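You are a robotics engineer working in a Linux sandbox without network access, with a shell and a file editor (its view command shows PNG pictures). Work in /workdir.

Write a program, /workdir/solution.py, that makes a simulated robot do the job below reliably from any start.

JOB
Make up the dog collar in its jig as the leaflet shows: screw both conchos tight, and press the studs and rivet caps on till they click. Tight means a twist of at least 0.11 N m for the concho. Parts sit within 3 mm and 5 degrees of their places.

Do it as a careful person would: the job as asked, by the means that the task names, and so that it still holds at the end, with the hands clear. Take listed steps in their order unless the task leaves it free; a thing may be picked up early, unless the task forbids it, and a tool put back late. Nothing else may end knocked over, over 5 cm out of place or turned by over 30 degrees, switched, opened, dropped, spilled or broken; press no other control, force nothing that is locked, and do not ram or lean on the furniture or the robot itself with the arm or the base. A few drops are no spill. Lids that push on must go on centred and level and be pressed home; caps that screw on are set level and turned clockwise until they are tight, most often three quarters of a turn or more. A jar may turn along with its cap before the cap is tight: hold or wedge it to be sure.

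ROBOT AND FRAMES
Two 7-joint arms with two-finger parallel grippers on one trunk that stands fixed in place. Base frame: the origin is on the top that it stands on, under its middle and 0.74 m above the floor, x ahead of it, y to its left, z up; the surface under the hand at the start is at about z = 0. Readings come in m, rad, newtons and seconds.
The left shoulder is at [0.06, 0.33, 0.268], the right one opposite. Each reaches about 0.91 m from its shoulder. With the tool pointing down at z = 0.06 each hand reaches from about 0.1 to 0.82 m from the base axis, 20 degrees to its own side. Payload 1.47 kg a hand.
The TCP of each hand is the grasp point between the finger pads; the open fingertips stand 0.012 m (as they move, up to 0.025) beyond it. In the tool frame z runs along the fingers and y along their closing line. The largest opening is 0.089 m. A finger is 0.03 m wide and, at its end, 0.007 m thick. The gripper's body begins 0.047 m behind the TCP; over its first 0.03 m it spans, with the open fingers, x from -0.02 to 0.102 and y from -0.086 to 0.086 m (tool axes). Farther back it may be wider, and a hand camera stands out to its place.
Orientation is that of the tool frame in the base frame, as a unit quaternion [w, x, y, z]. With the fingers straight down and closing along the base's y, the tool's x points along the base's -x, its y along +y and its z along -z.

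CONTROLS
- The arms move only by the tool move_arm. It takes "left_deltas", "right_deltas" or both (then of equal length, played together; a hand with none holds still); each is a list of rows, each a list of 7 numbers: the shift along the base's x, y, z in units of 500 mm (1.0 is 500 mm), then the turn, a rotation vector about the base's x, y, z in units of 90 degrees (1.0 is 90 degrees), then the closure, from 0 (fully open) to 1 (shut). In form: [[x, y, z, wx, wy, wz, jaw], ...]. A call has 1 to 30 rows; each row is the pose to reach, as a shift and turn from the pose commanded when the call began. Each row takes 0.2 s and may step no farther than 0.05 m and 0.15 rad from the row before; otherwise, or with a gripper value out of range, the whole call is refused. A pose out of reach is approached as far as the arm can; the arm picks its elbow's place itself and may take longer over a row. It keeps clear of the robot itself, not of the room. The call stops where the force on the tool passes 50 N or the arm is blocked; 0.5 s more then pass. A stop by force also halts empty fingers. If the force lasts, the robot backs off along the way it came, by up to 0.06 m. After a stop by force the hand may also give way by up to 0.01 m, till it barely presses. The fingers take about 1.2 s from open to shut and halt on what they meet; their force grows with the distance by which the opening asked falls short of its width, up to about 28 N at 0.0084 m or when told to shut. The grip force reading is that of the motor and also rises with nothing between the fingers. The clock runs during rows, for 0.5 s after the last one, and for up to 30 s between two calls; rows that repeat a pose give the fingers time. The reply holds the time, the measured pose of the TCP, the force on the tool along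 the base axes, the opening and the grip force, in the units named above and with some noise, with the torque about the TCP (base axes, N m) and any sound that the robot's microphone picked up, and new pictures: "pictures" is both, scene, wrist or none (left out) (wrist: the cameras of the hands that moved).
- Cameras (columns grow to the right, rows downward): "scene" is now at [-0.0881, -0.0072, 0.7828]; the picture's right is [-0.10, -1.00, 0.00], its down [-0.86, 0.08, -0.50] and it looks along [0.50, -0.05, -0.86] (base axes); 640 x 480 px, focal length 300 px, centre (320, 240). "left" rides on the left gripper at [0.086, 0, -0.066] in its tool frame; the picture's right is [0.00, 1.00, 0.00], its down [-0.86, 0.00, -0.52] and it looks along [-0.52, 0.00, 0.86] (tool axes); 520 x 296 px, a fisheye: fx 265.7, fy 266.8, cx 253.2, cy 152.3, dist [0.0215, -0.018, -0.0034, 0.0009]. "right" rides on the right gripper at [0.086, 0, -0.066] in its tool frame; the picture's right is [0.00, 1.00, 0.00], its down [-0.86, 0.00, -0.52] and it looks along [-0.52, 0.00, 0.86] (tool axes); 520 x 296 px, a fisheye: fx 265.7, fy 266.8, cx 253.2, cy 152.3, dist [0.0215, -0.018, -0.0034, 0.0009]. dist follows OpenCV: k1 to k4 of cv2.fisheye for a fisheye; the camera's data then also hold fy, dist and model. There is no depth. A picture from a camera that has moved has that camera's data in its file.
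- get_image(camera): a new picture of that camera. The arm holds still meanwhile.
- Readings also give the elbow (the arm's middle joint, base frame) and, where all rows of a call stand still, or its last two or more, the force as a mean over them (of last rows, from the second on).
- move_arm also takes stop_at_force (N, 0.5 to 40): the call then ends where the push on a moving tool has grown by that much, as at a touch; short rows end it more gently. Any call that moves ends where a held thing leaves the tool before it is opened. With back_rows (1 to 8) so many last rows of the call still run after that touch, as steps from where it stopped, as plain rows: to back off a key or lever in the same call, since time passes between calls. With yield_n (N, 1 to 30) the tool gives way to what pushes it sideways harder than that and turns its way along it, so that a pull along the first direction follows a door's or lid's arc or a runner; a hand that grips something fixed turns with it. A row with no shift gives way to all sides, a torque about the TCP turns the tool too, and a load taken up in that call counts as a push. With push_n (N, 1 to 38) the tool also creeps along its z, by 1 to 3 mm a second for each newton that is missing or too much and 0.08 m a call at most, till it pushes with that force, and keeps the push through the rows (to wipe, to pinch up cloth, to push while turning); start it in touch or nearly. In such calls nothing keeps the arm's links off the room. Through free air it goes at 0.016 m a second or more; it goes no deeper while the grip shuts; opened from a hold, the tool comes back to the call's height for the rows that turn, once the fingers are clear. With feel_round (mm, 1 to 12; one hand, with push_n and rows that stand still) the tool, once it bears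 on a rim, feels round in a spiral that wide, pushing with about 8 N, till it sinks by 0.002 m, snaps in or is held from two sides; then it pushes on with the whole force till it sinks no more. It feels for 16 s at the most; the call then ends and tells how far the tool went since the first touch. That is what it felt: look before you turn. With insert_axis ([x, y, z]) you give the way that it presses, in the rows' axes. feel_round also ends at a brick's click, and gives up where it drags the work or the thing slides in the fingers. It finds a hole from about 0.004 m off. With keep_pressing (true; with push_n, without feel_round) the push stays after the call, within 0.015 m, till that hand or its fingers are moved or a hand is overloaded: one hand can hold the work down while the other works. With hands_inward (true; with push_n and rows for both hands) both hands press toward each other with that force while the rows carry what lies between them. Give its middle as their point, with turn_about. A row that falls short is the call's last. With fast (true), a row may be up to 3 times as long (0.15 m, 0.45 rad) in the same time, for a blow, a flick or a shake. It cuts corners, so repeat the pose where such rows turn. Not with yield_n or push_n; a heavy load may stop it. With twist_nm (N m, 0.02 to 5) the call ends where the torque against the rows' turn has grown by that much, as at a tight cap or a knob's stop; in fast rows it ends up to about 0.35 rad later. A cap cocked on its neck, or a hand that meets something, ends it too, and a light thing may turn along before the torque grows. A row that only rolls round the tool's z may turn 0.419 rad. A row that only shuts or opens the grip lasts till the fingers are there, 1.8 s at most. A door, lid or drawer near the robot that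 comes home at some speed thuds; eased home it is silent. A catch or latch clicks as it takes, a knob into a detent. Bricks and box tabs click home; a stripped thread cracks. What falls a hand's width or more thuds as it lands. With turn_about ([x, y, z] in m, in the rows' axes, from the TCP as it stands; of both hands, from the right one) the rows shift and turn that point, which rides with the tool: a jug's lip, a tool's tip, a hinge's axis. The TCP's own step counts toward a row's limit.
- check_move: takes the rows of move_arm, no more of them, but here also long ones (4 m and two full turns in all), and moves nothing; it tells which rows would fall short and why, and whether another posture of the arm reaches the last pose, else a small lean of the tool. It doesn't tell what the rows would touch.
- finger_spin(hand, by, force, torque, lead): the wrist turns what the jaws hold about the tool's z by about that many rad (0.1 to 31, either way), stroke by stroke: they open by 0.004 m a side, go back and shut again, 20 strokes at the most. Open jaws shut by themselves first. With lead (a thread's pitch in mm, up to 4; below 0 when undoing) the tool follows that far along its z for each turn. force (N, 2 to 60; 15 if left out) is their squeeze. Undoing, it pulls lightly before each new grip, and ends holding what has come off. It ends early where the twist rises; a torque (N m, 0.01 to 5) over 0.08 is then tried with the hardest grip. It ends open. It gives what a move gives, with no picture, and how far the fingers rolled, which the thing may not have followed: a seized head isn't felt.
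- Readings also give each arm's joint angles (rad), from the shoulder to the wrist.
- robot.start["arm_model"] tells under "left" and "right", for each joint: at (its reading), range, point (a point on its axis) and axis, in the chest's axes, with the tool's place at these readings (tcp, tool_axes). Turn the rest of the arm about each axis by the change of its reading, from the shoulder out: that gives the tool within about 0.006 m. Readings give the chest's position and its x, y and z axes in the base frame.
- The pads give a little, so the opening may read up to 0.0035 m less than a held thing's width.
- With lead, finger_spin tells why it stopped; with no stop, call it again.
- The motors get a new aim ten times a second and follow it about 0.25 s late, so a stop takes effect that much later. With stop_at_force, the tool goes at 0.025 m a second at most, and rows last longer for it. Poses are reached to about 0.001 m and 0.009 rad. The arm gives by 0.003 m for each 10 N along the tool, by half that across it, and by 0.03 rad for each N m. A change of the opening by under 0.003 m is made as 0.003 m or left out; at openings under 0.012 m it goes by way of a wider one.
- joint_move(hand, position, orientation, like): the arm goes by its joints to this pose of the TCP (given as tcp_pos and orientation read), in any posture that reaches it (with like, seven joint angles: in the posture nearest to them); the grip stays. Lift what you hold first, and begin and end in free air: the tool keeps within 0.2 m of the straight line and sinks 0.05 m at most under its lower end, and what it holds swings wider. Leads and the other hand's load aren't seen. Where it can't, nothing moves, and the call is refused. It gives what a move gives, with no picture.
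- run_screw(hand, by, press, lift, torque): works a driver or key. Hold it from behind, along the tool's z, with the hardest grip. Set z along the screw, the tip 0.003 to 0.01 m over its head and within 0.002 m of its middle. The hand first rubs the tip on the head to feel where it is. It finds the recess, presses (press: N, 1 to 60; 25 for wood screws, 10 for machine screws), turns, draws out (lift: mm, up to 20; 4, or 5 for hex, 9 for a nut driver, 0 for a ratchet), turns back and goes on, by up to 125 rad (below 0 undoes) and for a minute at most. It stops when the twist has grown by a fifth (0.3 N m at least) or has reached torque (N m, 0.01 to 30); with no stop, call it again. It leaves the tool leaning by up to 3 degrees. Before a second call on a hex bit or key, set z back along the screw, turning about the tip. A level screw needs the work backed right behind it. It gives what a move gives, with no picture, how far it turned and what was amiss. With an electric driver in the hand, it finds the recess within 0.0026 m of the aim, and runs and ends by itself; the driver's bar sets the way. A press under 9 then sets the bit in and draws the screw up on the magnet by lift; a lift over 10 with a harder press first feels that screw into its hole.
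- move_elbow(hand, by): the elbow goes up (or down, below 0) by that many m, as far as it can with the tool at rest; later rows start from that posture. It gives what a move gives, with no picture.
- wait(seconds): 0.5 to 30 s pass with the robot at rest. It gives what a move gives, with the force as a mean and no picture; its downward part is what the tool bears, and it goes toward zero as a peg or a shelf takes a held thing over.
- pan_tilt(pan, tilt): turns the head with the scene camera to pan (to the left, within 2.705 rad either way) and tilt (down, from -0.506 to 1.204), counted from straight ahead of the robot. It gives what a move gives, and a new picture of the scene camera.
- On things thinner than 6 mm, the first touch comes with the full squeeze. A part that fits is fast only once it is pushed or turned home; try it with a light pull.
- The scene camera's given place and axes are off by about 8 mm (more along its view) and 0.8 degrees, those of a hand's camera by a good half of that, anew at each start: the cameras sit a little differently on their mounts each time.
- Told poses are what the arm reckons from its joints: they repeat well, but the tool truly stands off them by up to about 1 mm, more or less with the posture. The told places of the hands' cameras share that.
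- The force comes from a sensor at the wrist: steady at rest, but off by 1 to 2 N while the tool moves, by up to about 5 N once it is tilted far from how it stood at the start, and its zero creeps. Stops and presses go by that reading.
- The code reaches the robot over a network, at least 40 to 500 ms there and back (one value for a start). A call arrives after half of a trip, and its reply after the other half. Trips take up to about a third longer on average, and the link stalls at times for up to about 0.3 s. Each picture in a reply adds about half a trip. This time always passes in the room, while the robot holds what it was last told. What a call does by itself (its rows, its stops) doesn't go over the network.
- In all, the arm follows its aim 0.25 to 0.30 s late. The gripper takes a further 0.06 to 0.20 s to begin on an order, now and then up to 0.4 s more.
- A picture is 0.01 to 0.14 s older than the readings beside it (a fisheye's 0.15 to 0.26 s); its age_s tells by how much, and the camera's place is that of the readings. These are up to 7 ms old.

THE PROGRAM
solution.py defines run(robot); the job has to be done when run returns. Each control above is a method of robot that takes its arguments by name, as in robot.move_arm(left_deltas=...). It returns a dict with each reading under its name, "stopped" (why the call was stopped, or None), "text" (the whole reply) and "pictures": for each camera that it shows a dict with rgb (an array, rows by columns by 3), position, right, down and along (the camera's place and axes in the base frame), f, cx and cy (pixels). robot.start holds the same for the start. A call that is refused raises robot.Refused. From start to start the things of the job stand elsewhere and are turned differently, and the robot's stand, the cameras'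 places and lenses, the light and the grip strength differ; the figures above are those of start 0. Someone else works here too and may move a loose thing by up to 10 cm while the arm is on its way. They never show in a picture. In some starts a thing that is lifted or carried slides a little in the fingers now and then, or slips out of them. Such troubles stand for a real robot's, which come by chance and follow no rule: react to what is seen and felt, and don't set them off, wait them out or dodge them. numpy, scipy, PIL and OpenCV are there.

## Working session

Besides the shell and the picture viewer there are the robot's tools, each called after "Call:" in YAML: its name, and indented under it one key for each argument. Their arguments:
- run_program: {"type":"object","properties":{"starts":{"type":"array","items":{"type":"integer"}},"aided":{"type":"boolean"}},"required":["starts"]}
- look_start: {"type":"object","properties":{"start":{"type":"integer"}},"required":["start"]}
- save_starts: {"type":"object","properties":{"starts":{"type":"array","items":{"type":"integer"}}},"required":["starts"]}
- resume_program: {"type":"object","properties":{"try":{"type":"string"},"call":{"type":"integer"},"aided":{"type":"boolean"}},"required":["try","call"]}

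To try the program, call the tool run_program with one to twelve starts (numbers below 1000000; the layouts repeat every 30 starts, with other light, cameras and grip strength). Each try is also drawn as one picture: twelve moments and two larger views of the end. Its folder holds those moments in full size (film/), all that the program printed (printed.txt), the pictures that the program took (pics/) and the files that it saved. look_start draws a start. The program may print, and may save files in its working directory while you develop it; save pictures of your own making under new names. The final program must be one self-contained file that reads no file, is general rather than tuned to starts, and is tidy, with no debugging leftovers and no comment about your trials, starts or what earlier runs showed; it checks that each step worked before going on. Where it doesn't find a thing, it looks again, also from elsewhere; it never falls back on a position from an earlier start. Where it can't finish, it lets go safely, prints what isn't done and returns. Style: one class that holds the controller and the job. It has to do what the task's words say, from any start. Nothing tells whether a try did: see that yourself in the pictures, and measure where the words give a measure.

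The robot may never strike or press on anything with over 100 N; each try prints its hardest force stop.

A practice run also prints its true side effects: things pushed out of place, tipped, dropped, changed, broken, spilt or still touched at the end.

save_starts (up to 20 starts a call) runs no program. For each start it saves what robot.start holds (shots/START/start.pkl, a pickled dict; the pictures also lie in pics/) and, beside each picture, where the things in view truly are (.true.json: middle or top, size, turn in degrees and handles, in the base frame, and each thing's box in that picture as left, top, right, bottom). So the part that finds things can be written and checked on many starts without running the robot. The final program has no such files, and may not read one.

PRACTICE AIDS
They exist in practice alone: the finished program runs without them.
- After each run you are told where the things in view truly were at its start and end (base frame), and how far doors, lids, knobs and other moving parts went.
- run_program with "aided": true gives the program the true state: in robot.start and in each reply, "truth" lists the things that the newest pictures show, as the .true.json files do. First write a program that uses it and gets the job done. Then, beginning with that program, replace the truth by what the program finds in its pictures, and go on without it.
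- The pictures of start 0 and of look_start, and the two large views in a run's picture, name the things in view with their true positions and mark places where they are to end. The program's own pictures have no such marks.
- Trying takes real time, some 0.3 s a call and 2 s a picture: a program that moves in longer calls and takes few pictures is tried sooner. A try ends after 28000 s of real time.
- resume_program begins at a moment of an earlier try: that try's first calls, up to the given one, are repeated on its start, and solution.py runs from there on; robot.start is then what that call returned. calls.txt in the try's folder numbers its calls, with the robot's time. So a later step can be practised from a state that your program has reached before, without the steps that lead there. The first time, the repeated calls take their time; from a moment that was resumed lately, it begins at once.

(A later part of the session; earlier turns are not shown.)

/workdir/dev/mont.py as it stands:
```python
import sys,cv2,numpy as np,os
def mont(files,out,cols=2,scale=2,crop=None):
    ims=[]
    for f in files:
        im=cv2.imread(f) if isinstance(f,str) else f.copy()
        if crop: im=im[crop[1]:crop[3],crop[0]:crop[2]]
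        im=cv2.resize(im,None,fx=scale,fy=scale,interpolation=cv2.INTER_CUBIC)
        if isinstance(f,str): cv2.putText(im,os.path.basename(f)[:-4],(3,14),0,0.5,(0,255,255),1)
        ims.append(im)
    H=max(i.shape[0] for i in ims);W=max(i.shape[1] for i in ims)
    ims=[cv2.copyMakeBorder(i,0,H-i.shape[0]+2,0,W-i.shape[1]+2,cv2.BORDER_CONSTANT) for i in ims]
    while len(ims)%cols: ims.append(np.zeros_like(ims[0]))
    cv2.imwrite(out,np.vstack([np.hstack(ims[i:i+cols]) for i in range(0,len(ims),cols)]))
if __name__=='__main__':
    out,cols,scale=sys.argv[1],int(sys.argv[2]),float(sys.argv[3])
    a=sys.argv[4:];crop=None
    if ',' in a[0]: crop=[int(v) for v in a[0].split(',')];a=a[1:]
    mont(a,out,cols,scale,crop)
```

View /workdir/dev/m271a.png

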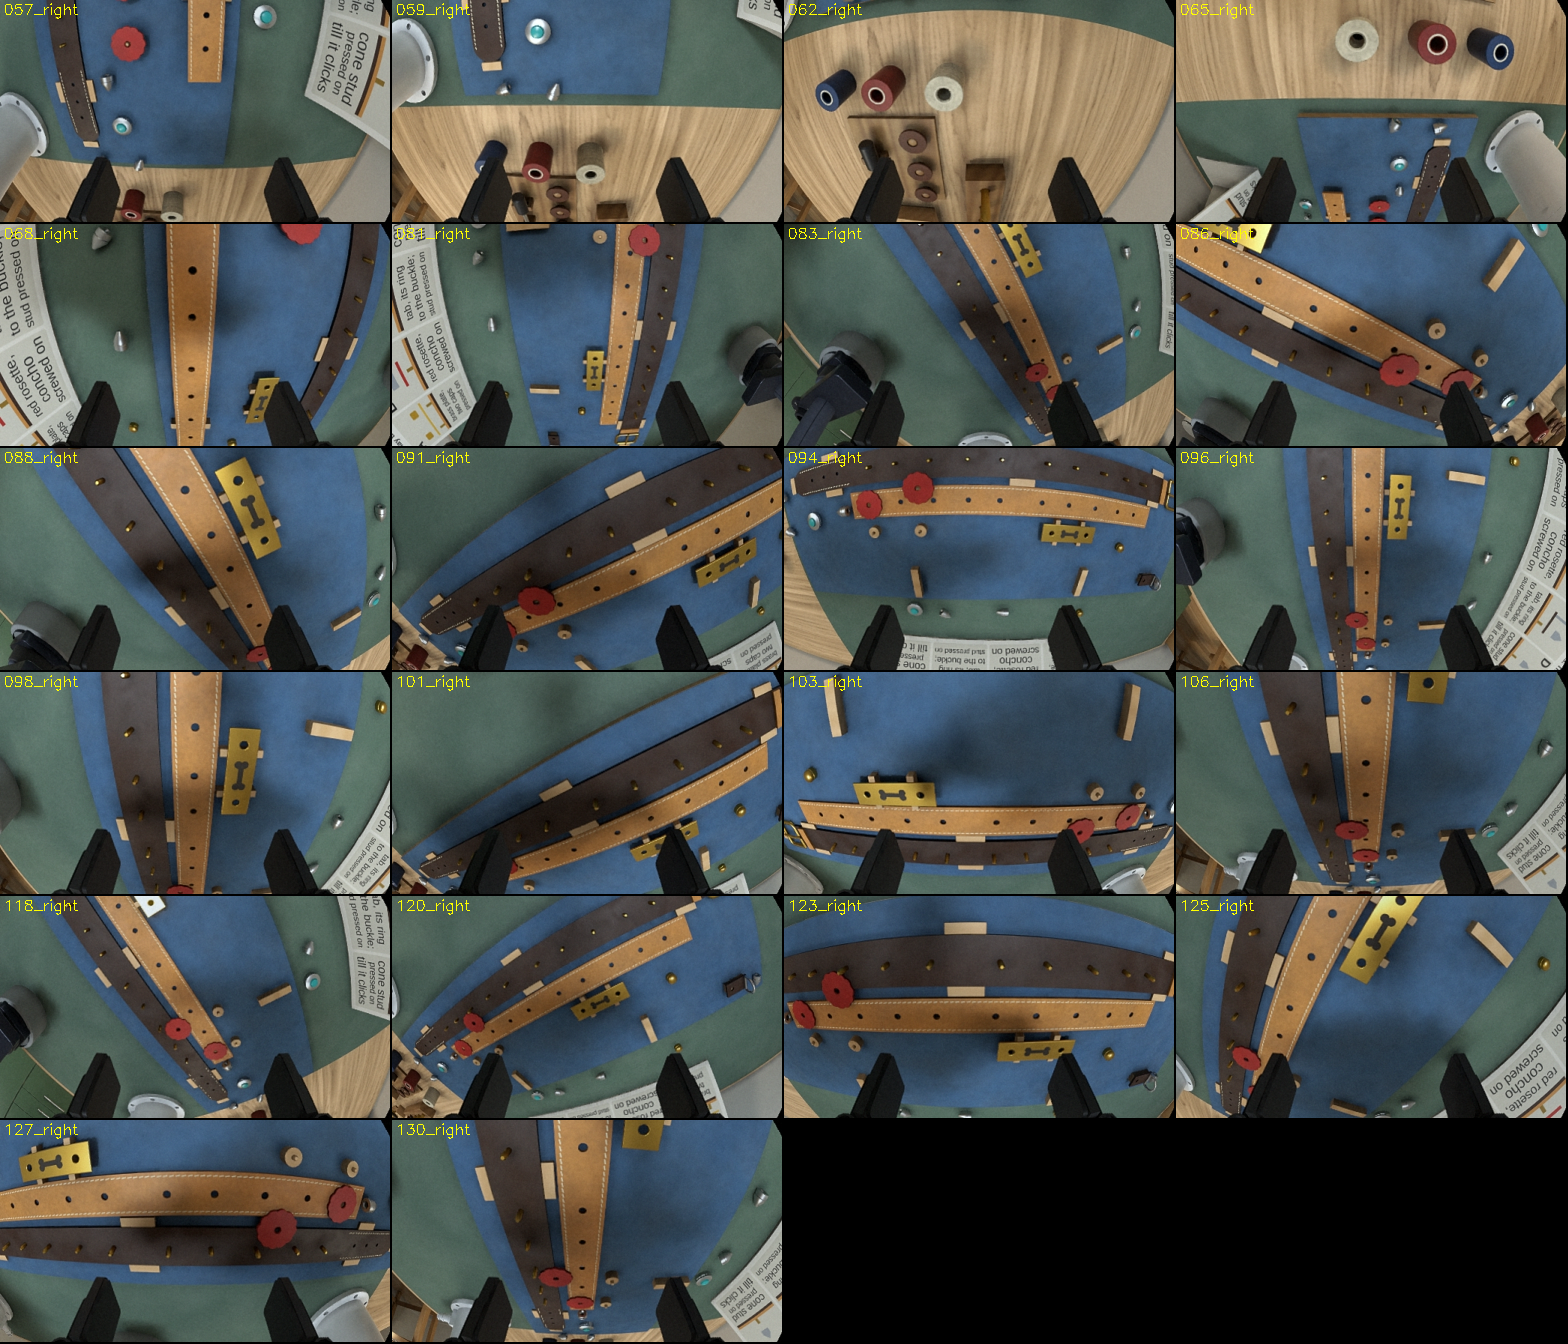

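```bash
cd /workdir && P=/workdir/runs/041_start271/pics && F=$(ls $P | grep png | sort -n | awk -F_ '$1>=131 && $1<=260' | head -20 | sed "s#^#$P/#") && dev/py mont.py /workdir/dev/m271b.png 4 0.75 $F && echo ok
```

```text
ok
```

View /workdir/dev/m271b.png

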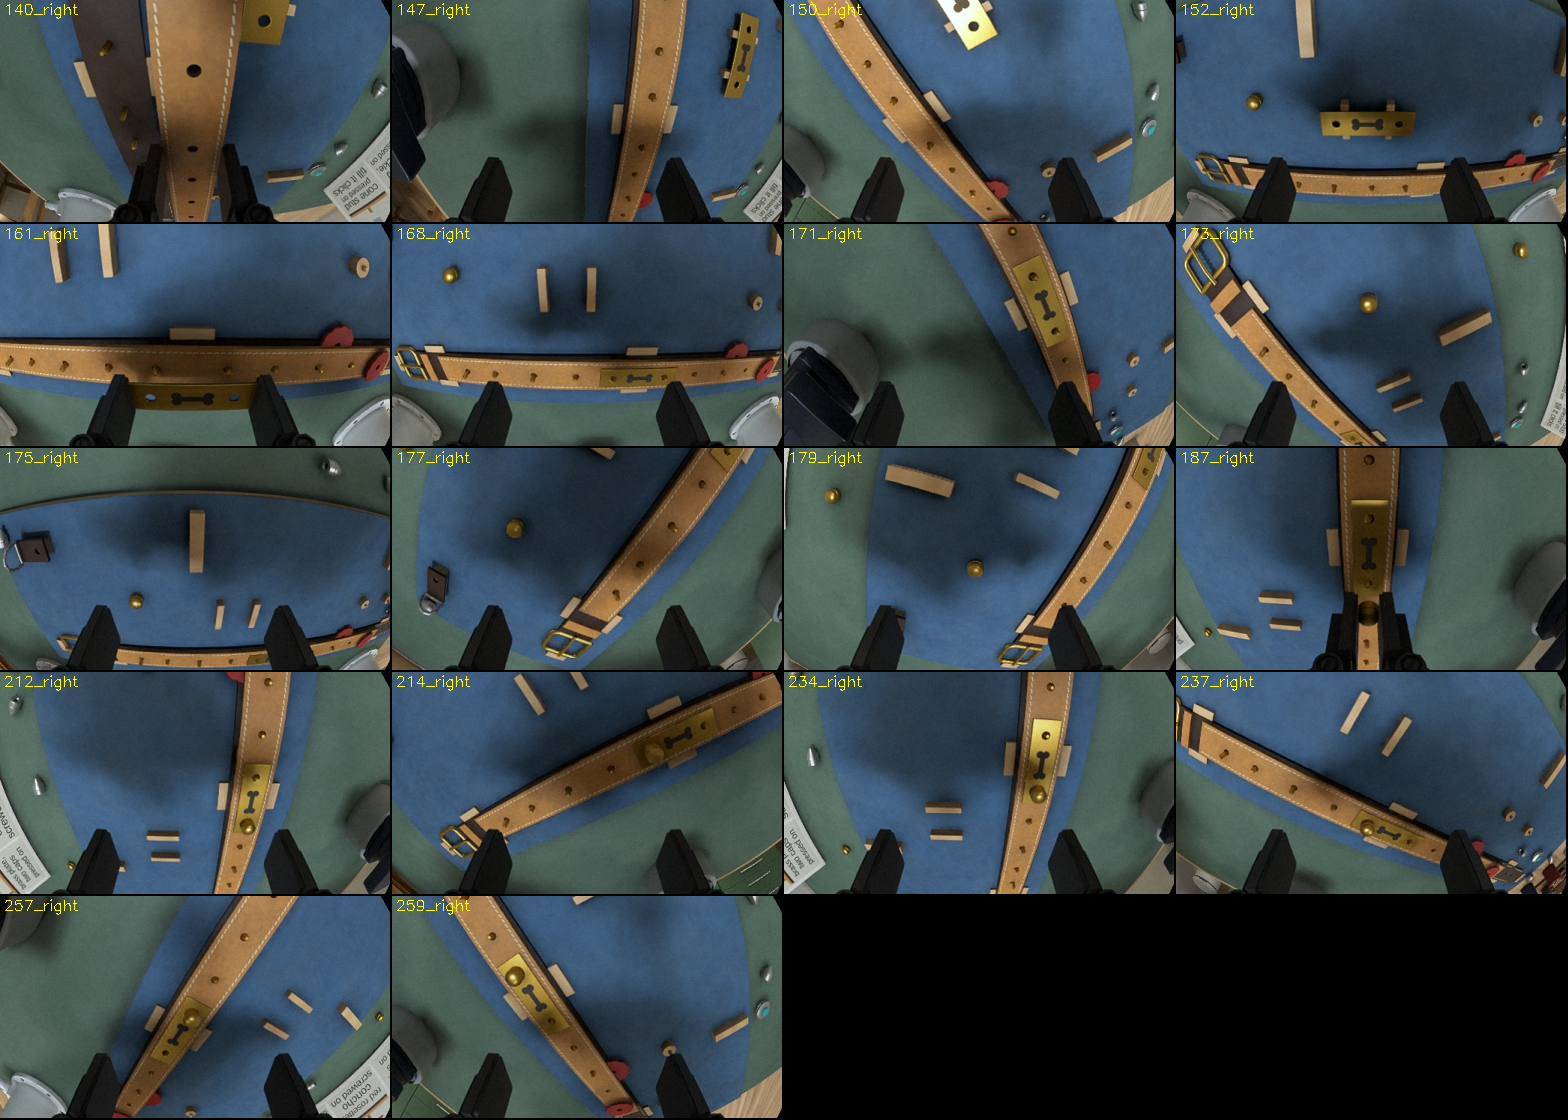

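```bash
cd /workdir; nproc; for d in runs/041_*; do echo $d $(stat -c %y $d/solution.py | cut -c12-19) $(stat -c %y $d/pics/000_scene.png | cut -c12-19) $(stat -c %y $d/film.png | cut -c12-19) $(ls $d/film | tr '\n' ' ' | awk '{print $(NF-2), $(NF-1), $NF}'); done; cat dev/py; sed -n 1,80p dev/cases.py; cat dev/stub.py; cat dev/wrap.py; cat dev/cfg.json
```

```text
2
runs/041_start265 11:45:31 00:00:00 00:00:00 09_1130s.png 10_1323s.png 11_1525s.png
runs/041_start266 11:46:09 00:00:00 00:00:00 09_1240s.png 10_1525s.png 11_1709s.png
runs/041_start267 11:45:32 00:00:00 00:00:00 09_1157s.png 10_1432s.png 11_1644s.png
runs/041_start268 11:44:58 00:00:00 00:00:00 09_1106s.png 10_1295s.png 11_1509s.png
runs/041_start270 11:45:32 00:00:00 00:00:00 09_1154s.png 10_1351s.png 11_1500s.png
runs/041_start271 11:45:16 00:00:00 00:00:00 09_4389s.png 10_5124s.png 11_6013s.png
runs/041_start272 11:44:48 00:00:00 00:00:00 09_1309s.png 10_1611s.png 11_1808s.png
runs/041_start273 11:46:08 00:00:00 00:00:00 09_1270s.png 10_1570s.png 11_1809s.png
runs/041_start274 11:44:58 00:00:00 00:00:00 09_1031s.png 10_1204s.png 11_1392s.png
runs/041_start275 11:45:50 00:00:00 00:00:00 09_1145s.png 10_1343s.png 11_1552s.png
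runs/041_start276 11:46:08 00:00:00 00:00:00 09_1178s.png 10_1378s.png 11_1571s.png
runs/041_start277 11:44:57 00:00:00 00:00:00 09_1149s.png 10_1417s.png 11_1642s.png
#!/bin/bash
cd /workdir/dev; OMP_NUM_THREADS=1 OPENBLAS_NUM_THREADS=1 PYTHONPATH=/workdir/dev:$PYTHONPATH exec python3 "$@"
"""dev: recorded views for take_stock"""
from rr import *
from core import *
import core,glob,os,re
KIND={'rivet cap':'cap','concho':'concho','cone stud':'stud'}
def runs(pat='01[4569]_*'):
    return [os.path.basename(d) for d in sorted(glob.glob('/workdir/runs/'+pat)) if len(glob.glob(d+'/state_*'))>2 and os.path.exists(d+'/state_0000.pkl')]
def marks(run): return [int(f[-8:-4]) for f in sorted(glob.glob(f'/workdir/runs/{run}/state_*.pkl'))]
def truths(V):
    T=[]
    for v in V:
        for t in v.truth or []:
            if t['name'] in KIND:
                c=np.array(t['centre'])*1000
                if all(apart(c,o.centre)>3 for o in T): T.append(SimpleNamespace(kind=KIND[t['name']],centre=c,tilt=t['tilt']))
    return T
def views(R,m,a,b): return [view(R,n,m) for n in range(a,b+1) if n in R and R[n][2].get('pictures') and 'scene' not in R[n][2]['pictures']]
def survey_case(run):
    R=with_pics(run); n1=marks(run)[1]; m=state(run,n1); V=views(R,m,1,n1); return R,m,V,truths(V)
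def tilt(p): return np.degrees(np.arccos(np.clip(p.axis[2],-1,1)))
import sys; sys.path.insert(0,'/workdir/dev')
from wrap import run
"""dev only: runs core with a recorder, a log and saved states"""
import sys,os,pickle,time,traceback,shutil,json
import numpy as np, core
from core import *
np.set_printoptions(precision=1,suppress=True,linewidth=220)
KIND={'rivet cap':'cap','concho':'concho','cone stud':'stud'}
LOG=[None]; BAD=[0]
def log(*a): print(*a,file=LOG[0],flush=True)
class Rec:
    def __init__(s,r,n=0):
        s._r=r; s.start=r.start; s.Refused=r.Refused; s.f=open('rec.pkl','wb'); s.n=n; s.truth=r.start.get('truth') or []; s.last=r.start; s.forces=[]
        s.dump('start',{},r.start)
    def dump(s,name,kw,o):
        o=dict(o)
        if 'pictures' in o: o['pictures']={c:{k:v for k,v in p.items() if k!='rgb'} for c,p in o['pictures'].items()}
        pickle.dump((s.n,name,kw,o),s.f); s.f.flush()
    def __getattr__(s,name):
        fn=getattr(s._r,name)
        def call(**kw):
            s.n+=1
            try: o=fn(**kw)
            except s.Refused as e:
                s.dump(name,kw,{'refused':str(e)}); log('   REFUSED',s.n,name,e); raise
            if name=='check_move': s.n-=1; return o
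            if o.get('truth') and o.get('pictures'): s.truth=o['truth']
            s.last=o; s.dump(name,kw,o); s.forces.append(o[('left' if 'left_deltas' in kw else 'right')+'_wrist_force'])
            odd=[l for l in o['text'].split('\n') if not l.startswith(('time','left_','right_','left joints','right joints','chest','head','truth','picture'))]
            if odd and ((o['stopped'] and 'as much as' not in o['text']) or ('heard' in o['text'] and 'heard: snap' not in o['text']) or 'reach' in o['text'] or name=='finger_spin'):
                h=kw.get('hand') or ('left' if 'left_deltas' in kw else 'right')
                log('   .',s.n,name,np.array(o[h+'_tcp_pos'])*1000,o[h+'_wrist_force'],' | '.join(odd)[:230])
            return o
        return call
def show(x):
    if hasattr(x,'axis') and hasattr(x,'centre') and hasattr(x,'kind'):
        return f'<{x.kind} {x.centre} tilt {np.degrees(np.arccos(np.clip(x.axis[2],-1,1))):.0f} az {np.degrees(np.arctan2(x.axis[1],x.axis[0])):.0f} q {getattr(x,"quality",0):.2f} d {getattr(x,"doubt",0):.2f}>'
    return getattr(x,'name','')
def pose6(p): return f'{p[:3]} {np.degrees(p[3:])}'
class Dev(CollarMaker):
    resumed=False
    def truth_of(s,thing):
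        T=s.robot.truth
        if hasattr(thing,'kind'): c=thing.centre; T=[t for t in T if t['name'] in KIND]
        else: c=thing.pose[:3]; T=[t for t in T if thing.name in t['name']]
        if not T: return ''
        t=min(T,key=lambda t:apart(np.array(t['centre'])*1000,c))
        return f"TRUE {KIND.get(t['name'],'')} {np.array(t['centre'])*1000} tilt {t['tilt']} yaw {t['yaw']} err {c-np.array(t['centre'])*1000}"
    def persist(s,step,*things,goes=10):
        if s.resumed and (not things or things[0].done): return True
        if things and CFG.get('only') and things[0].name not in CFG['only']: return True
        def st(*a):
            with open(f'state_{s.robot.n:04d}.pkl','wb') as f: pickle.dump({k:v for k,v in s.__dict__.items() if k not in('robot','state','faults')},f)
            log(f'== {s.robot.n} t={s.state["time"]:.0f} cpu={time.process_time():.0f}',step.__name__,*map(show,a))
            if s.state['time']>CFG.get('time',2600) or BAD[0]>CFG.get('bad',10): log('!! DEV ABORT'); print('DEV ABORT'); raise SystemExit
            try: return step(*a)
            except s.faults as e:
                BAD[0]+='another grip' not in str(e)
                if 'no hand' in str(e) and CFG.get('drop'):
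                    s.stuck=getattr(s,'stuck',0)+1
                    if s.stuck%2==0: log('!! DEV SKIP'); return True
                log('!! SETBACK',s.robot.n,*[f.name for f in traceback.extract_tb(e.__traceback__)][1:],e); raise
        r=super().persist(st,*things,goes=goes+CFG.get('drop',0))
        if not r: log('!! GAVE UP',*map(show,things))
        if things and things[0].name==CFG.get('until'): raise SystemExit
        return r
    def survey(s):
        r=super().survey(); log(' board',pose6(s.board),'leaflet',pose6(s.leaflet),'mounts',*[np.r_[m[:3],np.degrees(m[3:])] for m in s.mounts.values()])
        for p in s.parts+s.spools: log('  ',show(p))
        return r
    def examine(s,part):
        p=super().examine(part); log(' examined',s.robot.n,show(p),s.truth_of(p)); return p
    def find_flat(s,f):
        try: return super().find_flat(f)
        finally: log(' found',s.robot.n,f.name,pose6(f.pose),s.truth_of(f))
    def register(s,v):
        b=s.board.copy(); super().register(v); log(' register',s.robot.n,pose6(s.board),'change',pose6(s.board-b))
    def take_flat(s,f):
        super().take_flat(f); g=s.grip; log(' holds',f.name,g.centre,f'w {g.width:.0f} sink',g.sink,'lean',g.lean,'margin',g.margin,'direct',g.direct,np.round(g.frame[:,2],2).tolist())
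    def seat_flat(s,f):
        k=s.__dict__.setdefault('drops',{}); key=f.name+str(f.seat[1]); k[key]=k.get(key,0)+1
        g=s.grip
        if k[key]<=CFG.get('drop',0) and (f is not s.strap or k[key]<=CFG.get('strap',0)):
            rnd=np.random.default_rng([k[key],len(k),int(s.board[0]*100)]); p,a=s.aim; share=max(rnd.uniform(-0.2,1),0)
            seat=s.on_board(f.seat)+g.turn*np.eye(6)[3]; A=frame(seat)@g.frame.T; P=at_height(seat[:3]-A@g.centre,p[2])+frame(s.board)@[45*(f is s.strap),0,0]
            mid=p+share*(P-p); mid[2]=max(mid[2],(45+f.thickness*UP-A@g.centre)[2]); A=rotation(share*Rotation.from_matrix(A@a.T).as_rotvec())@a
            s.move(mid,A); s.grip=None; s.move(mid+np.r_[rnd.normal(0,9,2),0],rotation(rnd.normal(0,0.05,3)*[f is not s.strap,1,0])@A,opening=g.width+14,hold=1); s.grip=g; s.let_go(); BAD[0]-=1
            raise RuntimeError('DEV DROP')
        super().seat_flat(f)
    def close_on(s,p,a,w,o,**k):
        try: super().close_on(p,a,w,o,**k)
        finally: log(' closed',s.robot.n,s.hand,'aim',p,'at',s.pose()[0],'x',np.round(a[:,0],2).tolist(),f'width {s.width():.1f} for {w:.1f}')
    def feel_onto(s,p,a,above,entered):
        n=s.robot.n; r=super().feel_onto(p,a,above,entered); log(' felt',s.robot.n,r,'calls',s.robot.n-n,'aim',p,'at',s.pose()[0],f'entered<{entered:.1f}','grip',s.grip and s.grip.centre); return r
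    def gauge(s,e):
        h=super().gauge(e); log(' gauged',s.robot.n,f'{h:.1f}'); return h
    def nudge(s,p):
        log(' NUDGE',s.robot.n,show(p)); super().nudge(p); log(' nudged',s.robot.n,s.pose()[0],show(p))
    def let_go(s):
        g=s.grip; p,a=s.pose(); super().let_go(); log(' let go',s.robot.n,'at',p,f'lean {np.degrees(np.arcsin(a[2,0])):.0f}',show(g.thing),'F',s.state[s.hand+'_wrist_force'])
    def take_part(s,*a):
        super().take_part(*a); g=s.grip; log(' holds',g.centre,np.round(g.axis,2).tolist(),'direct',g.direct,f'margin {g.margin}')
    def press(s,post):
        c=s.clicked; s.robot.forces=[]; r=super().press(post); log(' pressed',s.robot.n,r,'covered',post.covered,'early'*c,*[np.array(f) for f in s.robot.forces if f[2]>3]); return r
CFG=json.load(open('/workdir/dev/cfg.json'))
def spy(name):
    f=getattr(core,name)
    def g(*a,**k):
        r=f(*a,**k); 
        if name=='fit_fallen': log(f'    fallen q {r[1]:.2f}',pose6(r[0]),'from',pose6(a[2]))
        if name=='fit_drawings' and sys._getframe(1).f_code.co_name not in('<genexpr>','fit_fallen'): log('    fit',*[m.tone for m in a[0]],len(a[1]),f'q {r[1]:.2f}','moved',pose6(r[0]-a[2]))
        if name=='fit_mount': log(f'    mount q {r[2]:.2f}',pose6(r[1]))
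        return r
    setattr(core,name,g)
def run(robot):
    LOG[0]=open('log.txt','w'); shutil.copy('/workdir/dev/core.py','core_used.txt'); spy('fit_drawings'); spy('fit_mount'); spy('fit_fallen')
    if CFG.get('state'):
        m=Dev.__new__(Dev); m.__dict__.update(pickle.load(open(CFG['state'],'rb'))); m.__dict__.setdefault('barred',[]); m.robot=Rec(robot,int(CFG['state'][-8:-4])); m.state=robot.start; m.resumed=True; m.faults=(RuntimeError,robot.Refused)
    else: m=Dev(Rec(robot))
    try: exec(open(CFG['exp']).read(),dict(globals(),m=m)) if CFG.get('exp') else m.run()
    except SystemExit: pass
    except Exception: log(traceback.format_exc()); print(traceback.format_exc()[-600:])
    log('END',m.robot.n,m.state['time'],time.process_time())
{"bad":14,"time":3500}
```

```bash
cd /workdir && sed -n 340,535p solution.py
```

```text
# Pictures. Pixels are complex numbers: column + i * row.

def make_view(picture):
    left, _, right = np.linalg.svd(np.array([picture['right'], picture['down'], picture['along']]).T)
    return SimpleNamespace(
        rgb=np.ascontiguousarray(picture['rgb']), clear=np.ones(picture['rgb'].shape[:2], np.float32), cache={},
        origin=np.array(picture['position']) * 1000, axes=left @ right,
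        fx=picture['f'], fy=picture.get('fy', picture['f']), cx=picture['cx'], cy=picture['cy'],
        dist=np.float32([*picture['dist'][::-1], 1]) if 'dist' in picture else None)


def hand_view(picture, tcp, opening, mount):
    view = make_view(picture)
    view.tcp, view.tool, view.opening = tcp, view.axes @ CAMERA_AXES.T, opening
    return aim_view(view, mount)


def aim_view(view, mount):
    """Place a hand's view by the error of its camera's mount, and blank out the fingers."""
    told = view.tool @ CAMERA_AXES
    view.origin, view.axes = view.tcp + told @ (CAMERA_OFFSET + mount[:3]), told @ rotation(mount[3:])
    end, half = fingertip(view.opening), view.opening / 2
    finger = np.vstack([lattice([-16, 16], [half - 1.4, half + 9.4], [end + 1.4]),
                        lattice([-16, 16], [half - 1.4, half + 24], [end - 42])])
    view.clear[:] = 0
    view.clear[1:-1, 1:-1] = 1
    for side in (1, -1):
        blank(view, view.tcp + (finger * [1, side, 1]) @ view.tool.T)
    return view


def blank(view, points):
    """Leave out of a view what lies behind a thing with these corners."""
    pixels = project(view, points)
    cv2.fillConvexPoly(view.clear, cv2.convexHull(np.c_[pixels.real, pixels.imag].round().astype(np.int32)), 0)
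    view.cache = {}


def closeup(view, point, reach):
    """The part of a view that shows what is within reach of a point."""
    pixel, half = project(view, point), int(reach * view.fx / np.linalg.norm(point - view.origin)) + 15
    top, left = np.clip([int(pixel.imag) - half, int(pixel.real) - half], 0, np.array(view.clear.shape) - 15)
    window = np.s_[top:top + 2 * half, left:left + 2 * half]
    return SimpleNamespace(**{**vars(view), 'rgb': view.rgb[window], 'clear': view.clear[window], 'cache': {},
                              'cx': view.cx - int(left), 'cy': view.cy - int(top)})


def project(view, points):
    x, y, z = np.moveaxis(((points - view.origin) @ view.axes).astype(np.float32), -1, 0)
    radius = np.hypot(x, y) + 1e-6
    angle = np.arctan2(radius, z)
    if view.dist is None:
        bent = np.tan(np.minimum(angle, 1.5))
    else:
        bent = angle * np.polyval(view.dist, np.minimum(angle * angle, 2.5))
    return (x * bent / radius * view.fx + view.cx) + 1j * (y * bent / radius * view.fy + view.cy)


def sample(image, pixels):
    """The image at these pixels; zero outside it."""
    pixels = np.asarray(pixels, np.complex64)
    flat = np.resize(pixels, (-(-pixels.size // 1024), 1024))
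    values = cv2.remap(image, flat.view(np.float32).reshape(-1, 1024, 2), None, cv2.INTER_LINEAR)
    return values.reshape(-1, *image.shape[2:])[:pixels.size].reshape(pixels.shape + image.shape[2:])


def smooth(image, blur):
    return cv2.GaussianBlur(np.asarray(image, np.float32), (0, 0), blur)


def likeness(view, tint):
    """From 0 to 1: how close a view's colours are to a tint. Only the tab may be nearly black."""
    if tint not in view.cache:
        rgb = smooth(view.rgb, 0.7)
        damping, lit = (10, 1) if tint == 'tab' else (2, np.clip(rgb.max(-1) / 25 - 1, 0, 1))
        ratios = np.log((rgb[..., [0, 2]] + damping) / (rgb[..., [1]] + damping))
        alike = np.max([np.exp(-np.sum((ratios - np.float32([red, blue])) ** 2, -1) / (2 * spread ** 2))
                        for red, blue, spread in TINTS[tint]], 0)
        view.cache[tint] = alike * lit * view.clear
    return view.cache[tint]


def glints(view):
    """From 0 to 1: small white spots. A stud on its base mirrors the bench, and only its tip shines."""
    if 'glints' not in view.cache:
        pale = view.rgb.min(-1)
        view.cache['glints'] = np.clip(smooth(pale, 0.7) / (smooth(pale, 3) + 5) - 1, 0, 1) * likeness(view, 'stud')
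    return view.cache['glints']


def edges(view, tone, blur):
    """Edges at twice the picture's size, evened out in contrast, with the clear area as third plane.

    With a tone they are its gradient; without one, colour edges of either sign, their angle doubled.
    """
    if (tone, blur) not in view.cache:
        rgb = cv2.resize(np.float32(view.rgb), None, fx=2, fy=2, interpolation=cv2.INTER_CUBIC).clip(0)
        mixes = [TONES[tone]] if tone else [(0.33, 0.33, 0.33), (1, -1, 0), (0, 1, -1)]
        planes = smooth(rgb @ np.float32(mixes).T, 2 * blur)
        slope = (cv2.Sobel(planes, -1, 1, 0) + 1j * cv2.Sobel(planes, -1, 0, 1)) * (blur + 0.6) / 4
        if not tone:
            slope = np.sum(slope ** 2, -1)
            slope /= np.sqrt(np.abs(slope)) + 1e-6
        level = np.sqrt(smooth(np.abs(slope) ** 2, 4 + 2 * blur)) + 1 + 0.02 * smooth(rgb[..., 1], 8)
        clear = cv2.resize(view.clear, None, fx=2, fy=2)
        slope *= clear / level
        view.cache[tone, blur] = np.int16(np.dstack([slope.real, slope.imag, clear]) * EDGE_UNIT)
    return view.cache[tone, blur]


def match(view, segments, weights, tone, blur):
    """How much edge a view shows along segments (..., n, 2, 3), and how much of them it can see."""
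    ends = project(view, segments)
    along = ends[..., 1] - ends[..., 0]
    across = -1j * along / (np.abs(along) + 1e-6)
    across = across if tone else across ** 2
    found = sample(edges(view, tone, blur), ends.sum(-1) + 0.5 + 0.5j) / np.float32(EDGE_UNIT)
    response = found[..., 0] * across.real + found[..., 1] * across.imag
    return np.array([np.sum(weights * response, -1), np.sum(weights * found[..., 2], -1)])


def cover(view, outline, poses, tint, depth):
    """How much more of a tint lies in a band inside an outline than in one outside it."""
    inward = np.cross(UP, unit(outline[:, 1] - outline[:, 0])) * depth
    bands = outline.mean(1) + np.array([1, 0.35, -0.35, -1])[:, None, None] * inward
    return sample(likeness(view, tint), project(view, placed(bands, poses))).mean(-1) @ [0.5, 0.5, -0.5, -0.5]


def in_sight(view, points, prisms):
    """Which points show in a view, with nothing in front of them."""
    rays = points[:, None] + unit(view.origin - points)[:, None] * np.array([0, 8, 16, 25, 35, 50, 80, 130])[:, None]
    return (sample(view.clear, project(view, points)) > 0.9) & (clearance(rays, 0, prisms) > 1)


# Fitting

def scan(score, candidates):
    return np.concatenate([score(batch) for batch in np.array_split(candidates, 1 + len(candidates) // 1000)])


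def climb(score, start, spread, rounds=12, count=120):
    """The parameters near start that score best, by a cross-entropy search."""
    random = np.random.default_rng(0)
    middle, shape = np.array(start, float), np.diag(spread)
    weights = np.log(count // 5 + 0.5) - np.log(np.arange(count // 5) + 1)
    weights /= weights.sum()
    for _ in range(rounds):
        steps = random.standard_normal((count, len(shape))) @ shape
        best = steps[np.argsort(-score(middle + steps))[:len(weights)]]
        middle += weights @ best
        shape = np.linalg.qr(np.vstack([0.3 * shape, np.sqrt(weights)[:, None] * best]), 'r')
    return middle


def as_seen(model, pose, view):
    """A drawing's segments as a view sees them near a pose, and their weights."""
    eye = (view.origin - pose[:3]) @ frame(pose)
    sight = eye - model.segments.mean(1)
    side_shows = np.sum(np.cross(model.segments[:, 1] - model.segments[:, 0], UP) * sight, 1) > 0
    weights = np.minimum(180 / np.linalg.norm(sight, axis=1), 1) ** 2
    return model.segments - (side_shows * model.skirt)[:, None, None] * UP, weights


def fit_drawings(models, views, guess, spread):
    """The pose, about a spread off a guess at most, that fits drawings to views, and how well they fit."""
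    seen = [(view, model.tone, *as_seen(model, guess, view)) for view in views for model in models]
    spread = np.array(spread, float)

    def tally(poses, blur):
        return sum(match(view, placed(segments, poses), weights, tone, blur) for view, tone, segments, weights in seen)

    def score(poses, blur):
        return tally(poses, blur)[0] - 0.5 * np.sum(((poses - guess) / (spread + 1e-9)) ** 2, 1)

    pose = climb(lambda poses: score(poses, 1.5), guess, spread, 10, 200)
    pose = climb(lambda poses: score(poses, 0.5), pose, spread / 4, 12)
    found, visible = tally(pose[None], 0.5)[:, 0]
    return pose, found / (visible + 2)


def fit_fallen(flat, views, guess, prisms):
    """The pose of a flat part that may lean on something, and how well it fits."""
    starts = guess + lattice([0], [0], [-4, 4], [0], [-5, 0, 5], [-5, 0, 5]) * flat.sway
    pose, _ = max((fit_drawings([flat.look], views, start, 3 * flat.sway) for start in starts), key=lambda fit: fit[1])
    slides = pose + np.outer(np.arange(-70, 71), np.r_[frame(pose)[:, 1], 0, 0, 0])
    scores = sum(match(view, placed(flat.look.segments, slides), 1.0, flat.look.tone, 1.0)[0] for view in views)
    pose, quality = fit_drawings([flat.look], views, slides[np.argmax(scores)], 2 * flat.sway)
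    for top in grounds(pose[:3], prisms) + flat.thickness:
        if np.abs(placed(flat.look.rim, pose)[..., 2] - top).max() < 2:
            pose = np.array([*pose[:2], top, pose[3], 0, 0])
    lowest = min(placed(flat.look.rim[:, 0] - flat.thickness * UP, pose), key=lambda point: point[2])
    pose[2] += max(grounds(lowest, prisms)[0] - lowest[2], 0)
    return pose, quality


def fit_mount(model, views, board):
```

```bash
cd /workdir && sed -n 640,700p solution.py; echo ...; sed -n 776,902p solution.py; echo ...; sed -n 973,1176p solution.py
```

```text
def peaks(strength, least, spacing):
    return (strength == cv2.dilate(strength, np.ones((spacing, spacing)))) & (strength > least)


def find_rough(score, xs, ys, yaws, z=0.0, pitch=0.0):
    """The best pose in a range, and its score."""
    poses = lattice(xs, ys, [z], yaws, [0], [pitch])
    pose = climb(score, poses[np.argmax(scan(score, poses))], [4, 4, 0, 0.02, 0, 0])
    return pose, score(pose[None])[0]


class CollarMaker:
    """Works with one hand at a time; a step that goes wrong raises RuntimeError and is tried afresh."""

    def __init__(self, robot):
        self.robot = robot
        self.faults = (RuntimeError, ValueError, robot.Refused)
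        self.state = robot.start
        self.arms = robot.start['arm_model']
        self.chest = np.array(robot.start['chest position']) * 1000
        self.hand, self.aim, self.opening = None, None, FULL_OPENING
        self.mounts = {hand: np.zeros(6) for hand in HANDS}
        self.board = self.leaflet = self.grip = None
        self.strap = make_flat('strap', 0)
        self.flats = [self.strap, make_flat('plate', 0)]
        self.flats += [make_flat('rosette' if letter == 'B' else 'tab', y) for y, letter, _ in POSTS if letter in 'BC']
        self.posts = [SimpleNamespace(name=f'{FASTENERS[letter][0]} on post {number}', kind=FASTENERS[letter][0],
                                      seat=STRAP_TOP + FASTENERS[letter][1], place=(COLLAR[0], COLLAR[1] + y, tip),
                                      letter=letter, covered=False, done=False)
                      for number, (y, letter, tip) in enumerate(POSTS, 1)]
        self.parts, self.spools, self.troubles, self.barred = [], [], [], []
        self.clicked, self.setbacks = False, 0
        self.random = np.random.default_rng(0)

    # Readings and kinematics

    def pose(self):
        w, x, y, z = self.state[self.hand + '_orientation']
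        return np.array(self.state[self.hand + '_tcp_pos']) * 1000, Rotation.from_quat([x, y, z, w]).as_matrix()

    def joints(self, hand):
        return np.array(self.state[hand + '_joint angles'])

    def width(self):
        return self.state[self.hand + '_width'] * 1000

    def force(self):
        return np.array(self.state[self.hand + '_wrist_force'])

    def wrist_side(self):
        """The sign that the wrist's bend has to keep, or 0: it doesn't flip over with a part in the fingers."""
        return np.sign(self.joints(self.hand)[5]) if self.grip else 0

    def give(self):
        """How far the TCP yields to each newton, as a matrix."""
        tcp, _, points, hinges = self.kinematics(self.hand, self.joints(self.hand)[None])
        levers = np.cross(hinges[0], tcp - points[0])
        return levers.T @ levers * JOINT_COMPLIANCE + np.eye(3) * TOOL_COMPLIANCE

...
        return np.minimum(clearance(forearm, np.full(5, 60.0), prisms), own.min(1))

    def choose(self, positions, axes, costs):
        """The hand, the index and the posture of the best of some poses, given their costs for each hand.

        After setbacks, chance has a say, so that what failed is not done the same way again.
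        """
        best = (np.inf,)
        for hand in sorted(costs, key=lambda hand: hand != self.hand):
            cost = costs[hand] + self.random.exponential(0.01 + 0.4 * self.setbacks, len(positions))
            cost += 1.5 * (hand != self.hand)
            order = np.argsort(cost)[:480]
            for batch in np.array_split(order, 1 + len(order) // 80):
                batch = batch[cost[batch] < best[0] - 0.3]
                if not len(batch):
                    break
                postures, awkward = self.postures(hand, positions[batch], axes[batch])
                total = cost[batch] + 2 * awkward + 0.3 * np.abs(np.nan_to_num(postures) - self.joints(hand)).max(1)
                if total.min() < best[0]:
                    best = total.min(), hand, batch[total.argmin()], postures[total.argmin()]
        if not np.isfinite(best[0]):
            raise RuntimeError('no hand can get there')
        return best[1:]

    # What is where

    def fixed_obstacles(self):
        """The table, the robot's own bases, the leaflet and the jig."""
        prisms = [[(0, 0, 0, 2000, 2000, 0, 0), (10, 0, 0, 0, 0, 38, 800)],
                  [(*self.shoulder(hand)[:2], 0, 0, 0, *size) for hand in HANDS for size in ((65, 330), (76, 28))]]
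        if self.board is not None:
            card = [(114 + 159 * share, 0, 0, 120, 222, 0, 265 * (share + 1 / 16)) for share in np.arange(16) / 16]
            jig = FIXTURES + [(x, y, 0, length, width, 0, top) for x, y, length, width, top in BLOCKS + RESTS]
            jig += [(*post.place[:2], 0, 0, 0, 2.5, post.place[2]) for post in self.posts]
            jig += [(*post.place[:2], 0, 0, 0, PROFILES[post.kind][1][1], post.seat - 2 * PROFILES[post.kind][0][0])
                    for post in self.posts if post.covered]
            prisms += [placed_prisms(card, self.leaflet * [1, 1, 1, 1, 0, 0]), placed_prisms(jig, self.board)]
        return np.vstack(prisms)

    def obstacles(self, *left_out, bench=True):
        left_out = [id(thing) for thing in (*left_out, self.grip and self.grip.thing)]
        prisms = [self.fixed_obstacles()]
        if self.board is not None:
            prisms += [placed_prisms(SURROUNDINGS, self.board)] * bench
            prisms += [placed_prisms(flat.prisms, flat.pose) for flat in self.flats if id(flat) not in left_out]
        return np.vstack(prisms + [footprint(part) for part in self.parts + self.spools if id(part) not in left_out])

    def on_board(self, place):
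        """The pose of a place on the board."""
        return np.r_[placed(place, self.board), self.board[3], 0, 0]

    # Moves

    def command(self, control, **arguments):
        self.state = getattr(self.robot, control)(**arguments)
        self.clicked |= 'snap' in self.state['text']
        if self.grip and ('left the tool' in (self.state['stopped'] or '') or self.width() < 4):
            self.aim = self.pose()
            self.let_go()
            raise RuntimeError('the part slipped out of the fingers')
        return not self.state['stopped'] and 'out of reach' not in self.state['text']

    def move(self, position=None, axes=None, opening=None, speed=120.0, hold=0, **options):
        """Go straight to a pose; tells whether the move ran to its end."""
        start, start_axes = self.aim
        position = start if position is None else np.asarray(position, float)
        axes = start_axes if axes is None else axes
        if opening is not None:
            self.opening = float(np.clip(opening, 0, FULL_OPENING))
        shift = position - start
        turn = Rotation.from_matrix(axes @ start_axes.T).as_rotvec()
        count = int(np.clip(np.ceil(max(np.linalg.norm(shift) / (0.2 * speed), np.linalg.norm(turn) / 0.12)), 1, 24))
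        rows = [[*(shift * share / 500), *(turn * share / (np.pi / 2)), 1 - self.opening / FULL_OPENING]
                for share in np.minimum(np.arange(1, count + hold + 1) / count, 1)]
        done = self.command('move_arm', **{self.hand + '_deltas': np.array(rows).tolist()}, **options)
        self.aim = (position, axes) if done else self.pose()
        if 'push_n' in options:
            self.aim = at_height(position, (self.pose()[0] - self.give() @ self.force())[2]), axes
        elif 'as much as was asked' in self.state['text']:
            self.aim = start + unit(shift) * (unit(shift) @ (self.pose()[0] - start)), axes
        return done

    def steer(self, position, axes=None, **options):
        """Move on to a place, allowing for the error with which the last one was reached."""
        return self.move(position + np.clip(self.aim[0] - self.pose()[0], -1, 1) * [0.7, 0.7, 0], axes, **options)

    def lower(self, position, **options):
        """Go down through what should be free air, ready to stop at a touch."""
        if not self.move(position, speed=25, stop_at_force=10, **options):
            raise RuntimeError('something is in the way of the hand')

    def rise(self, height):
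        position = self.aim[0]
        if position[2] < height:
            self.move(at_height(position, height))

    def take_over(self, hand):
        self.hand = hand
        self.aim, self.opening = self.pose(), self.width()

    def travel(self, hand, position, axes, like):
        """Go to a pose in free air, in a posture like the given one."""
        if hand != self.hand:
            if self.hand:
                self.park()
            self.take_over(hand)
            self.pass_through(PARKING[hand][:-1])
        posture = self.solve(hand, position[None], axes[None], [like])[0]
        if np.isnan(posture).any():
            raise RuntimeError(f'out of the reach of the {hand} arm')
        stations, refused = self.stations(posture), []
        for _ in range(5):
            stations[0] = self.joints(hand)
            legs = self.route(stations, refused)
            if not legs:
                break
            try:
                for leg in legs:
                    self.swing(leg)
                self.aim = position, axes
                return
            except self.robot.Refused:
                refused += [leg[[0, -1]], [self.joints(hand), leg[-1]]]
        self.barred.append(posture)
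        raise RuntimeError(f'no clear route for the {hand} arm')

    def route(self, stations, refused):
...
            self.travel(self.hand, position[0], axes[0], posture)

    def park(self):
        self.pass_through(PARKING[self.hand])
        self.hand = None

    # Looking

    def photograph(self, position=None, opening=None):
        self.move(position, opening=opening, hold=1, pictures='wrist')
        pictures = self.state['pictures']
        if self.hand not in pictures:
            self.command('get_image', camera=self.hand)
        return hand_view(self.state['pictures'][self.hand], self.pose()[0], self.width(), self.mounts[self.hand])

    def shoot(self, hand, position, heading):
        """A picture from a given place."""
        axes = tool_axes(heading)
        self.travel(hand, position, axes, self.choose(position[None], axes[None], {hand: 0})[2])
        return self.photograph(opening=FULL_OPENING)

    def look_at(self, point, count, views=(), height=68):
        """The given views and so many more of a point, each from a new side."""
        grid = lattice(np.arange(12) * np.pi / 6, [-35, 0, 35], [-50, 0, 50], [0])
        axes = tool_axes(grid[:, 0])
        positions = at_height(point, max(point[2], 12) + height) + (axes @ grid[:, 1:, None])[..., 0]
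        sights = unit(positions + axes @ CAMERA_AXES @ CAMERA_OFFSET - point)
        prisms = self.obstacles()
        others = prisms[[beside(point, prism) > 3 for prism in prisms]]
        hidden = np.maximum(9 - clearance(point + sights[:, None] * np.arange(15, 150, 8)[:, None], 1e-3, others), 0)
        base = np.where(hand_gap(positions, axes, FULL_OPENING, prisms) > 10, 0.4 * hidden, np.inf)
        views = list(views)
        for _ in range(count):
            alike = np.max([sights @ unit(view.origin - point) for view in views] + [np.full(len(base), 0.7)], 0)
            cost = base - 6 * np.arccos(np.minimum(alike, 1))
            hand, best, posture = self.choose(positions, axes, dict.fromkeys(HANDS, cost))
            self.travel(hand, positions[best], axes[best], posture)
            views.append(self.photograph(opening=FULL_OPENING))
        return views

    def overview(self):
        """Park both hands and find the board and the leaflet with the head's camera."""
        for hand in HANDS:
            self.take_over(hand)
            x, y, z = self.aim[0]
            self.move([min(x, 330), y, max(z, 330)], speed=200)
        for hand in HANDS:
            self.take_over(hand)
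            self.park()
        rim, strap = rectangle(0, 0, *BOARD_SIZE, BOARD_TOP, 25), self.strap.look.rim[::3] + self.strap.rack
        for pan, tilt in self.random.normal((0, 1.1), (0.2, 0.03), (4, 2)) if self.setbacks else [(0, 1.1)]:
            self.command('pan_tilt', pan=float(pan), tilt=float(min(tilt, 1.2)))
            view = make_view(self.state['pictures']['scene'])
            yaws = np.arange(-0.3, 0.31, 0.04)
            board, plainness = find_rough(
                lambda poses: cover(view, rim, poses, 'board', 16) + cover(view, strap, poses, 'strap', 14)
                - cover(view, strap, poses, 'board', 14), np.arange(160, 520, 8), np.arange(-280, 280, 8), yaws)
            if plainness > 0.6:
                self.board = board
                self.leaflet, _ = find_rough(lambda poses: cover(view, leaflet_card().rim, poses, 'paper', 14),
                                             board[0] + np.arange(130, 400, 8), board[1] + np.arange(-240, 240, 8),
                                             yaws, pitch=-np.arctan2(265, 159))
                for flat in self.flats:
                    flat.pose = self.on_board(flat.rack)
                return
        raise RuntimeError('the jig is not to be seen')

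    def sweep(self, hand, across):
        """Pictures from the middle of the board to beyond its end on a hand's side, and one back into its lee."""
        side, views = np.sign(self.shoulder(hand)[1]), []
        for number, along in enumerate((-10, 100, 210, 320, 430, 370)):
            position = placed([across - 40 * (number % 2), side * along, 150], self.board)
            try:
                views.append(self.shoot(hand, position, self.board[3] + side * np.pi * (0.5 if number == 5 else -0.5)))
            except self.faults as setback:
                print(f'A view is left out: {setback}.')
        return views

    def survey(self):
        """Calibrate both hands' cameras on the jig, and find everything on and around it."""
        self.overview()
        plate = self.flats[1]
        racked = joined((wood(), 0), (self.strap.look, self.strap.rack), (plate.look, plate.rack))
        seen = []
        for hand in HANDS:
            side = np.sign(self.shoulder(hand)[1])
            position = placed([25, 20 * side, 150], self.board)
            x, y, _ = position - self.shoulder(hand)
            views = [self.shoot(hand, position, np.arctan2(y, x) + side * turn) for turn in (2.4, 0.8, -0.8, -2.4)]
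            views += self.sweep(hand, 70)
            for view in views:
                aim_view(view, np.zeros(6))
            self.mounts[hand], board, quality = fit_mount(racked, views[:7], self.board)
            if quality < 0.7:
                raise RuntimeError(f'the {hand} camera does not show the jig as expected')
            self.leaflet[:2] += (board - self.board)[:2]
            self.board = board
            for flat in self.flats:
                flat.pose = self.on_board(flat.rack)
            seen += [aim_view(view, self.mounts[hand]) for view in views]
        rim = placed(leaflet_card().rim[:, 0], self.leaflet)
        seen.sort(key=lambda view: -sample(view.clear, project(view, rim)).sum())
        self.leaflet, _ = fit_drawings([leaflet_card()], seen[:7], self.leaflet, [6, 14, 0, 0.015, 0, 0])
        self.find_spools(seen)
        self.take_stock(seen, placed([50, 0, 0], self.board), (240, 480))
        return True

    def find_spools(self, views):
        """Note the spools that the views show, by the rings of their tops."""
        rings = np.vstack([circle(0, 18.5, 16), circle(0, 7, 8)])
        steps, spools = np.arange(-170, 171, 3), []
        for view in views:
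            tops = lattice(view.origin[0] + steps, view.origin[1] + steps, [44])
            strength = scan(lambda batch: match(view, rings + batch[:, None, None], 1 / len(rings), None, 1.2)[0], tops)
            view.cache.clear()
            for top in tops[peaks(strength.reshape(len(steps), -1), 0.55, 9).ravel()]:
                if beside(top, placed_prisms(FIXTURES, self.board)[0]) > 15 and all(
                        apart(top, spool.centre) > 25 for spool in spools):
                    showing = self.showing(views, top, self.fixed_obstacles(), 65)
                    spool = fit_part('spool', showing, top, 2, np.zeros(1), 1)
                    if spool.quality > 0.75:
                        spools.append(spool)
        self.spools = spools + [old for old in self.spools if all(apart(old.centre, new.centre) > 45 for new in spools)]

    @staticmethod
    def showing(views, point, prisms, reach):
        """Close-ups from the nearest views that show a point."""
        views = sorted(views, key=lambda view: np.linalg.norm(view.origin - point))
        views = [view for view in views if in_sight(view, point[None], prisms)[0]][:5] or views[:1]
        return [closeup(view, point, reach) for view in views]

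    def take_stock(self, views, middle, reach, least=0.17):
        """Replace what is known of the small parts in a rectangle by what the views show there."""
        outside = [(np.abs(part.centre - middle)[:2] > reach).any() for part in self.parts]
        spots = [(0, part.centre, part.kind, view) for part in compress(self.parts, np.logical_not(outside))
                 for view in views if part.quality > 0.23]
        self.parts = list(compress(self.parts, outside))
        prisms = self.obstacles(bench=False)
        xs, ys = (middle[axis] + np.arange(-reach[axis] - 30, reach[axis] + 30, 1.5) for axis in (0, 1))
        plan = lattice(xs, ys, [7]).reshape(len(xs), len(ys), 3)
        board, collar = placed_prisms(FIXTURES[:2], self.board)
        on_strap = beside(plan, placed_prisms(self.strap.prisms, self.strap.pose)[0]) < -2
        plan[..., 2] += np.where(on_strap, self.strap.pose[2], BOARD_TOP * (beside(plan, board) < 4))
        within = (np.abs(plan - middle)[..., :2] <= np.add(reach, 4)).all(-1) & (on_strap | (beside(plan, collar) > 2))
        shines = [sample(glints(view), project(view, plan + 11 * UP)) for view in views]
        agreed = sum(shine > 0.15 for shine in shines) > 1
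        for view, shine in zip(views, shines):
            pixels, near = project(view, plan), within & (np.linalg.norm(plan - view.origin, axis=-1) < 330)
            cues = [('stud', 0.14 * shine * agreed, 0.03)]
            for kind in ('cap', 'concho', 'stud'):
                alike = cv2.morphologyEx(sample(likeness(view, kind), pixels), cv2.MORPH_CLOSE, np.ones((3, 3)))
                solid = cv2.morphologyEx(alike, cv2.MORPH_OPEN, np.ones((4, 4)), anchor=(1, 1))
                cues.append((kind, smooth(solid, 0.42 * PROFILES[kind][1][1]) - smooth(alike, 13), 0.14))
            for kind, strength, threshold in cues:
                found = near & peaks(strength, threshold, 7)
                if found.any():
                    found[found] = (in_sight(view, plan[found], prisms)
                                    & (clearance(plan[found][:, None] - 5 * UP, 0, prisms) > 3.5))
                    spots += [(*spot, kind, view) for spot in zip(strength[found], plan[found])]
            view.cache.clear()
        tried = []
        for _, point, kind, view in sorted(spots, key=lambda spot: -spot[0]):
            unsure = [part for part in self.parts if part.quality < (0.3 if part.kind == kind else 0.45)]
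            prisms = self.obstacles(*unsure, bench=False)
            if (all(apart(point, other) > 5 for other, sort in tried if sort == kind)
                    and in_sight(view, point[None], prisms)[0]):
                tried.append((point, kind))
                self.try_part(kind, self.showing(views, point, prisms, 36), point, least)

    def try_part(self, kind, views, point, least):
        """Note a part of a kind near a point if it fits the views, and fits better than what was seen there.

        It can't lie inside another thing, and the brass plate must not pass for a brass cap.
        """
        prisms, plate = self.obstacles(*self.parts, bench=False), self.flats[1]
        floors = grounds(point, prisms)
        part = fit_part(kind, views, point, 4, floors)
        if part.quality > 0.12 and apart(part.centre, point) > 4:
            part = max(part, fit_part(kind, views, part.centre, 2, floors), key=merit)
        least += 0.27 * (kind == 'cap' and beside(part.centre, placed_prisms(plate.prisms, plate.pose)[0]) < 6)
        rivals = [min(beside(part.centre, footprint(other)), beside(other.centre, footprint(part))) < 3
                  for other in self.parts]
        if (part.quality > least and part.score > 0 and clearance(part.centre[None], 0, prisms) > 1
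                and all(merit(part) > merit(other) for other in compress(self.parts, rivals))):
            self.parts = [*compress(self.parts, np.logical_not(rivals)), part]

    def examine(self, part):
        """Look closely at a part, wherever it is now, until its pose is plain."""
        place, views = part.centre, []
        for count in (3, 1, 1):
            views = self.look_at(place, count, views)
            if self.setbacks:
                self.find_spools(views)
            self.take_stock(views, place, (45, 45))
            found = [other for other in self.parts if other.kind == part.kind and apart(other.centre, place) < 45]
            if not found:
                self.take_stock(self.look_at(place, 3, height=150), place, (140, 140))
                raise RuntimeError(f'the {part.kind} is not where it was expected')
            part = min(found, key=lambda other: apart(other.centre, place))
            if part.doubt < 0.72 and part.quality > 0.3 and apart(part.centre, place) < 25:
                break
            place = part.centre
        return part
```

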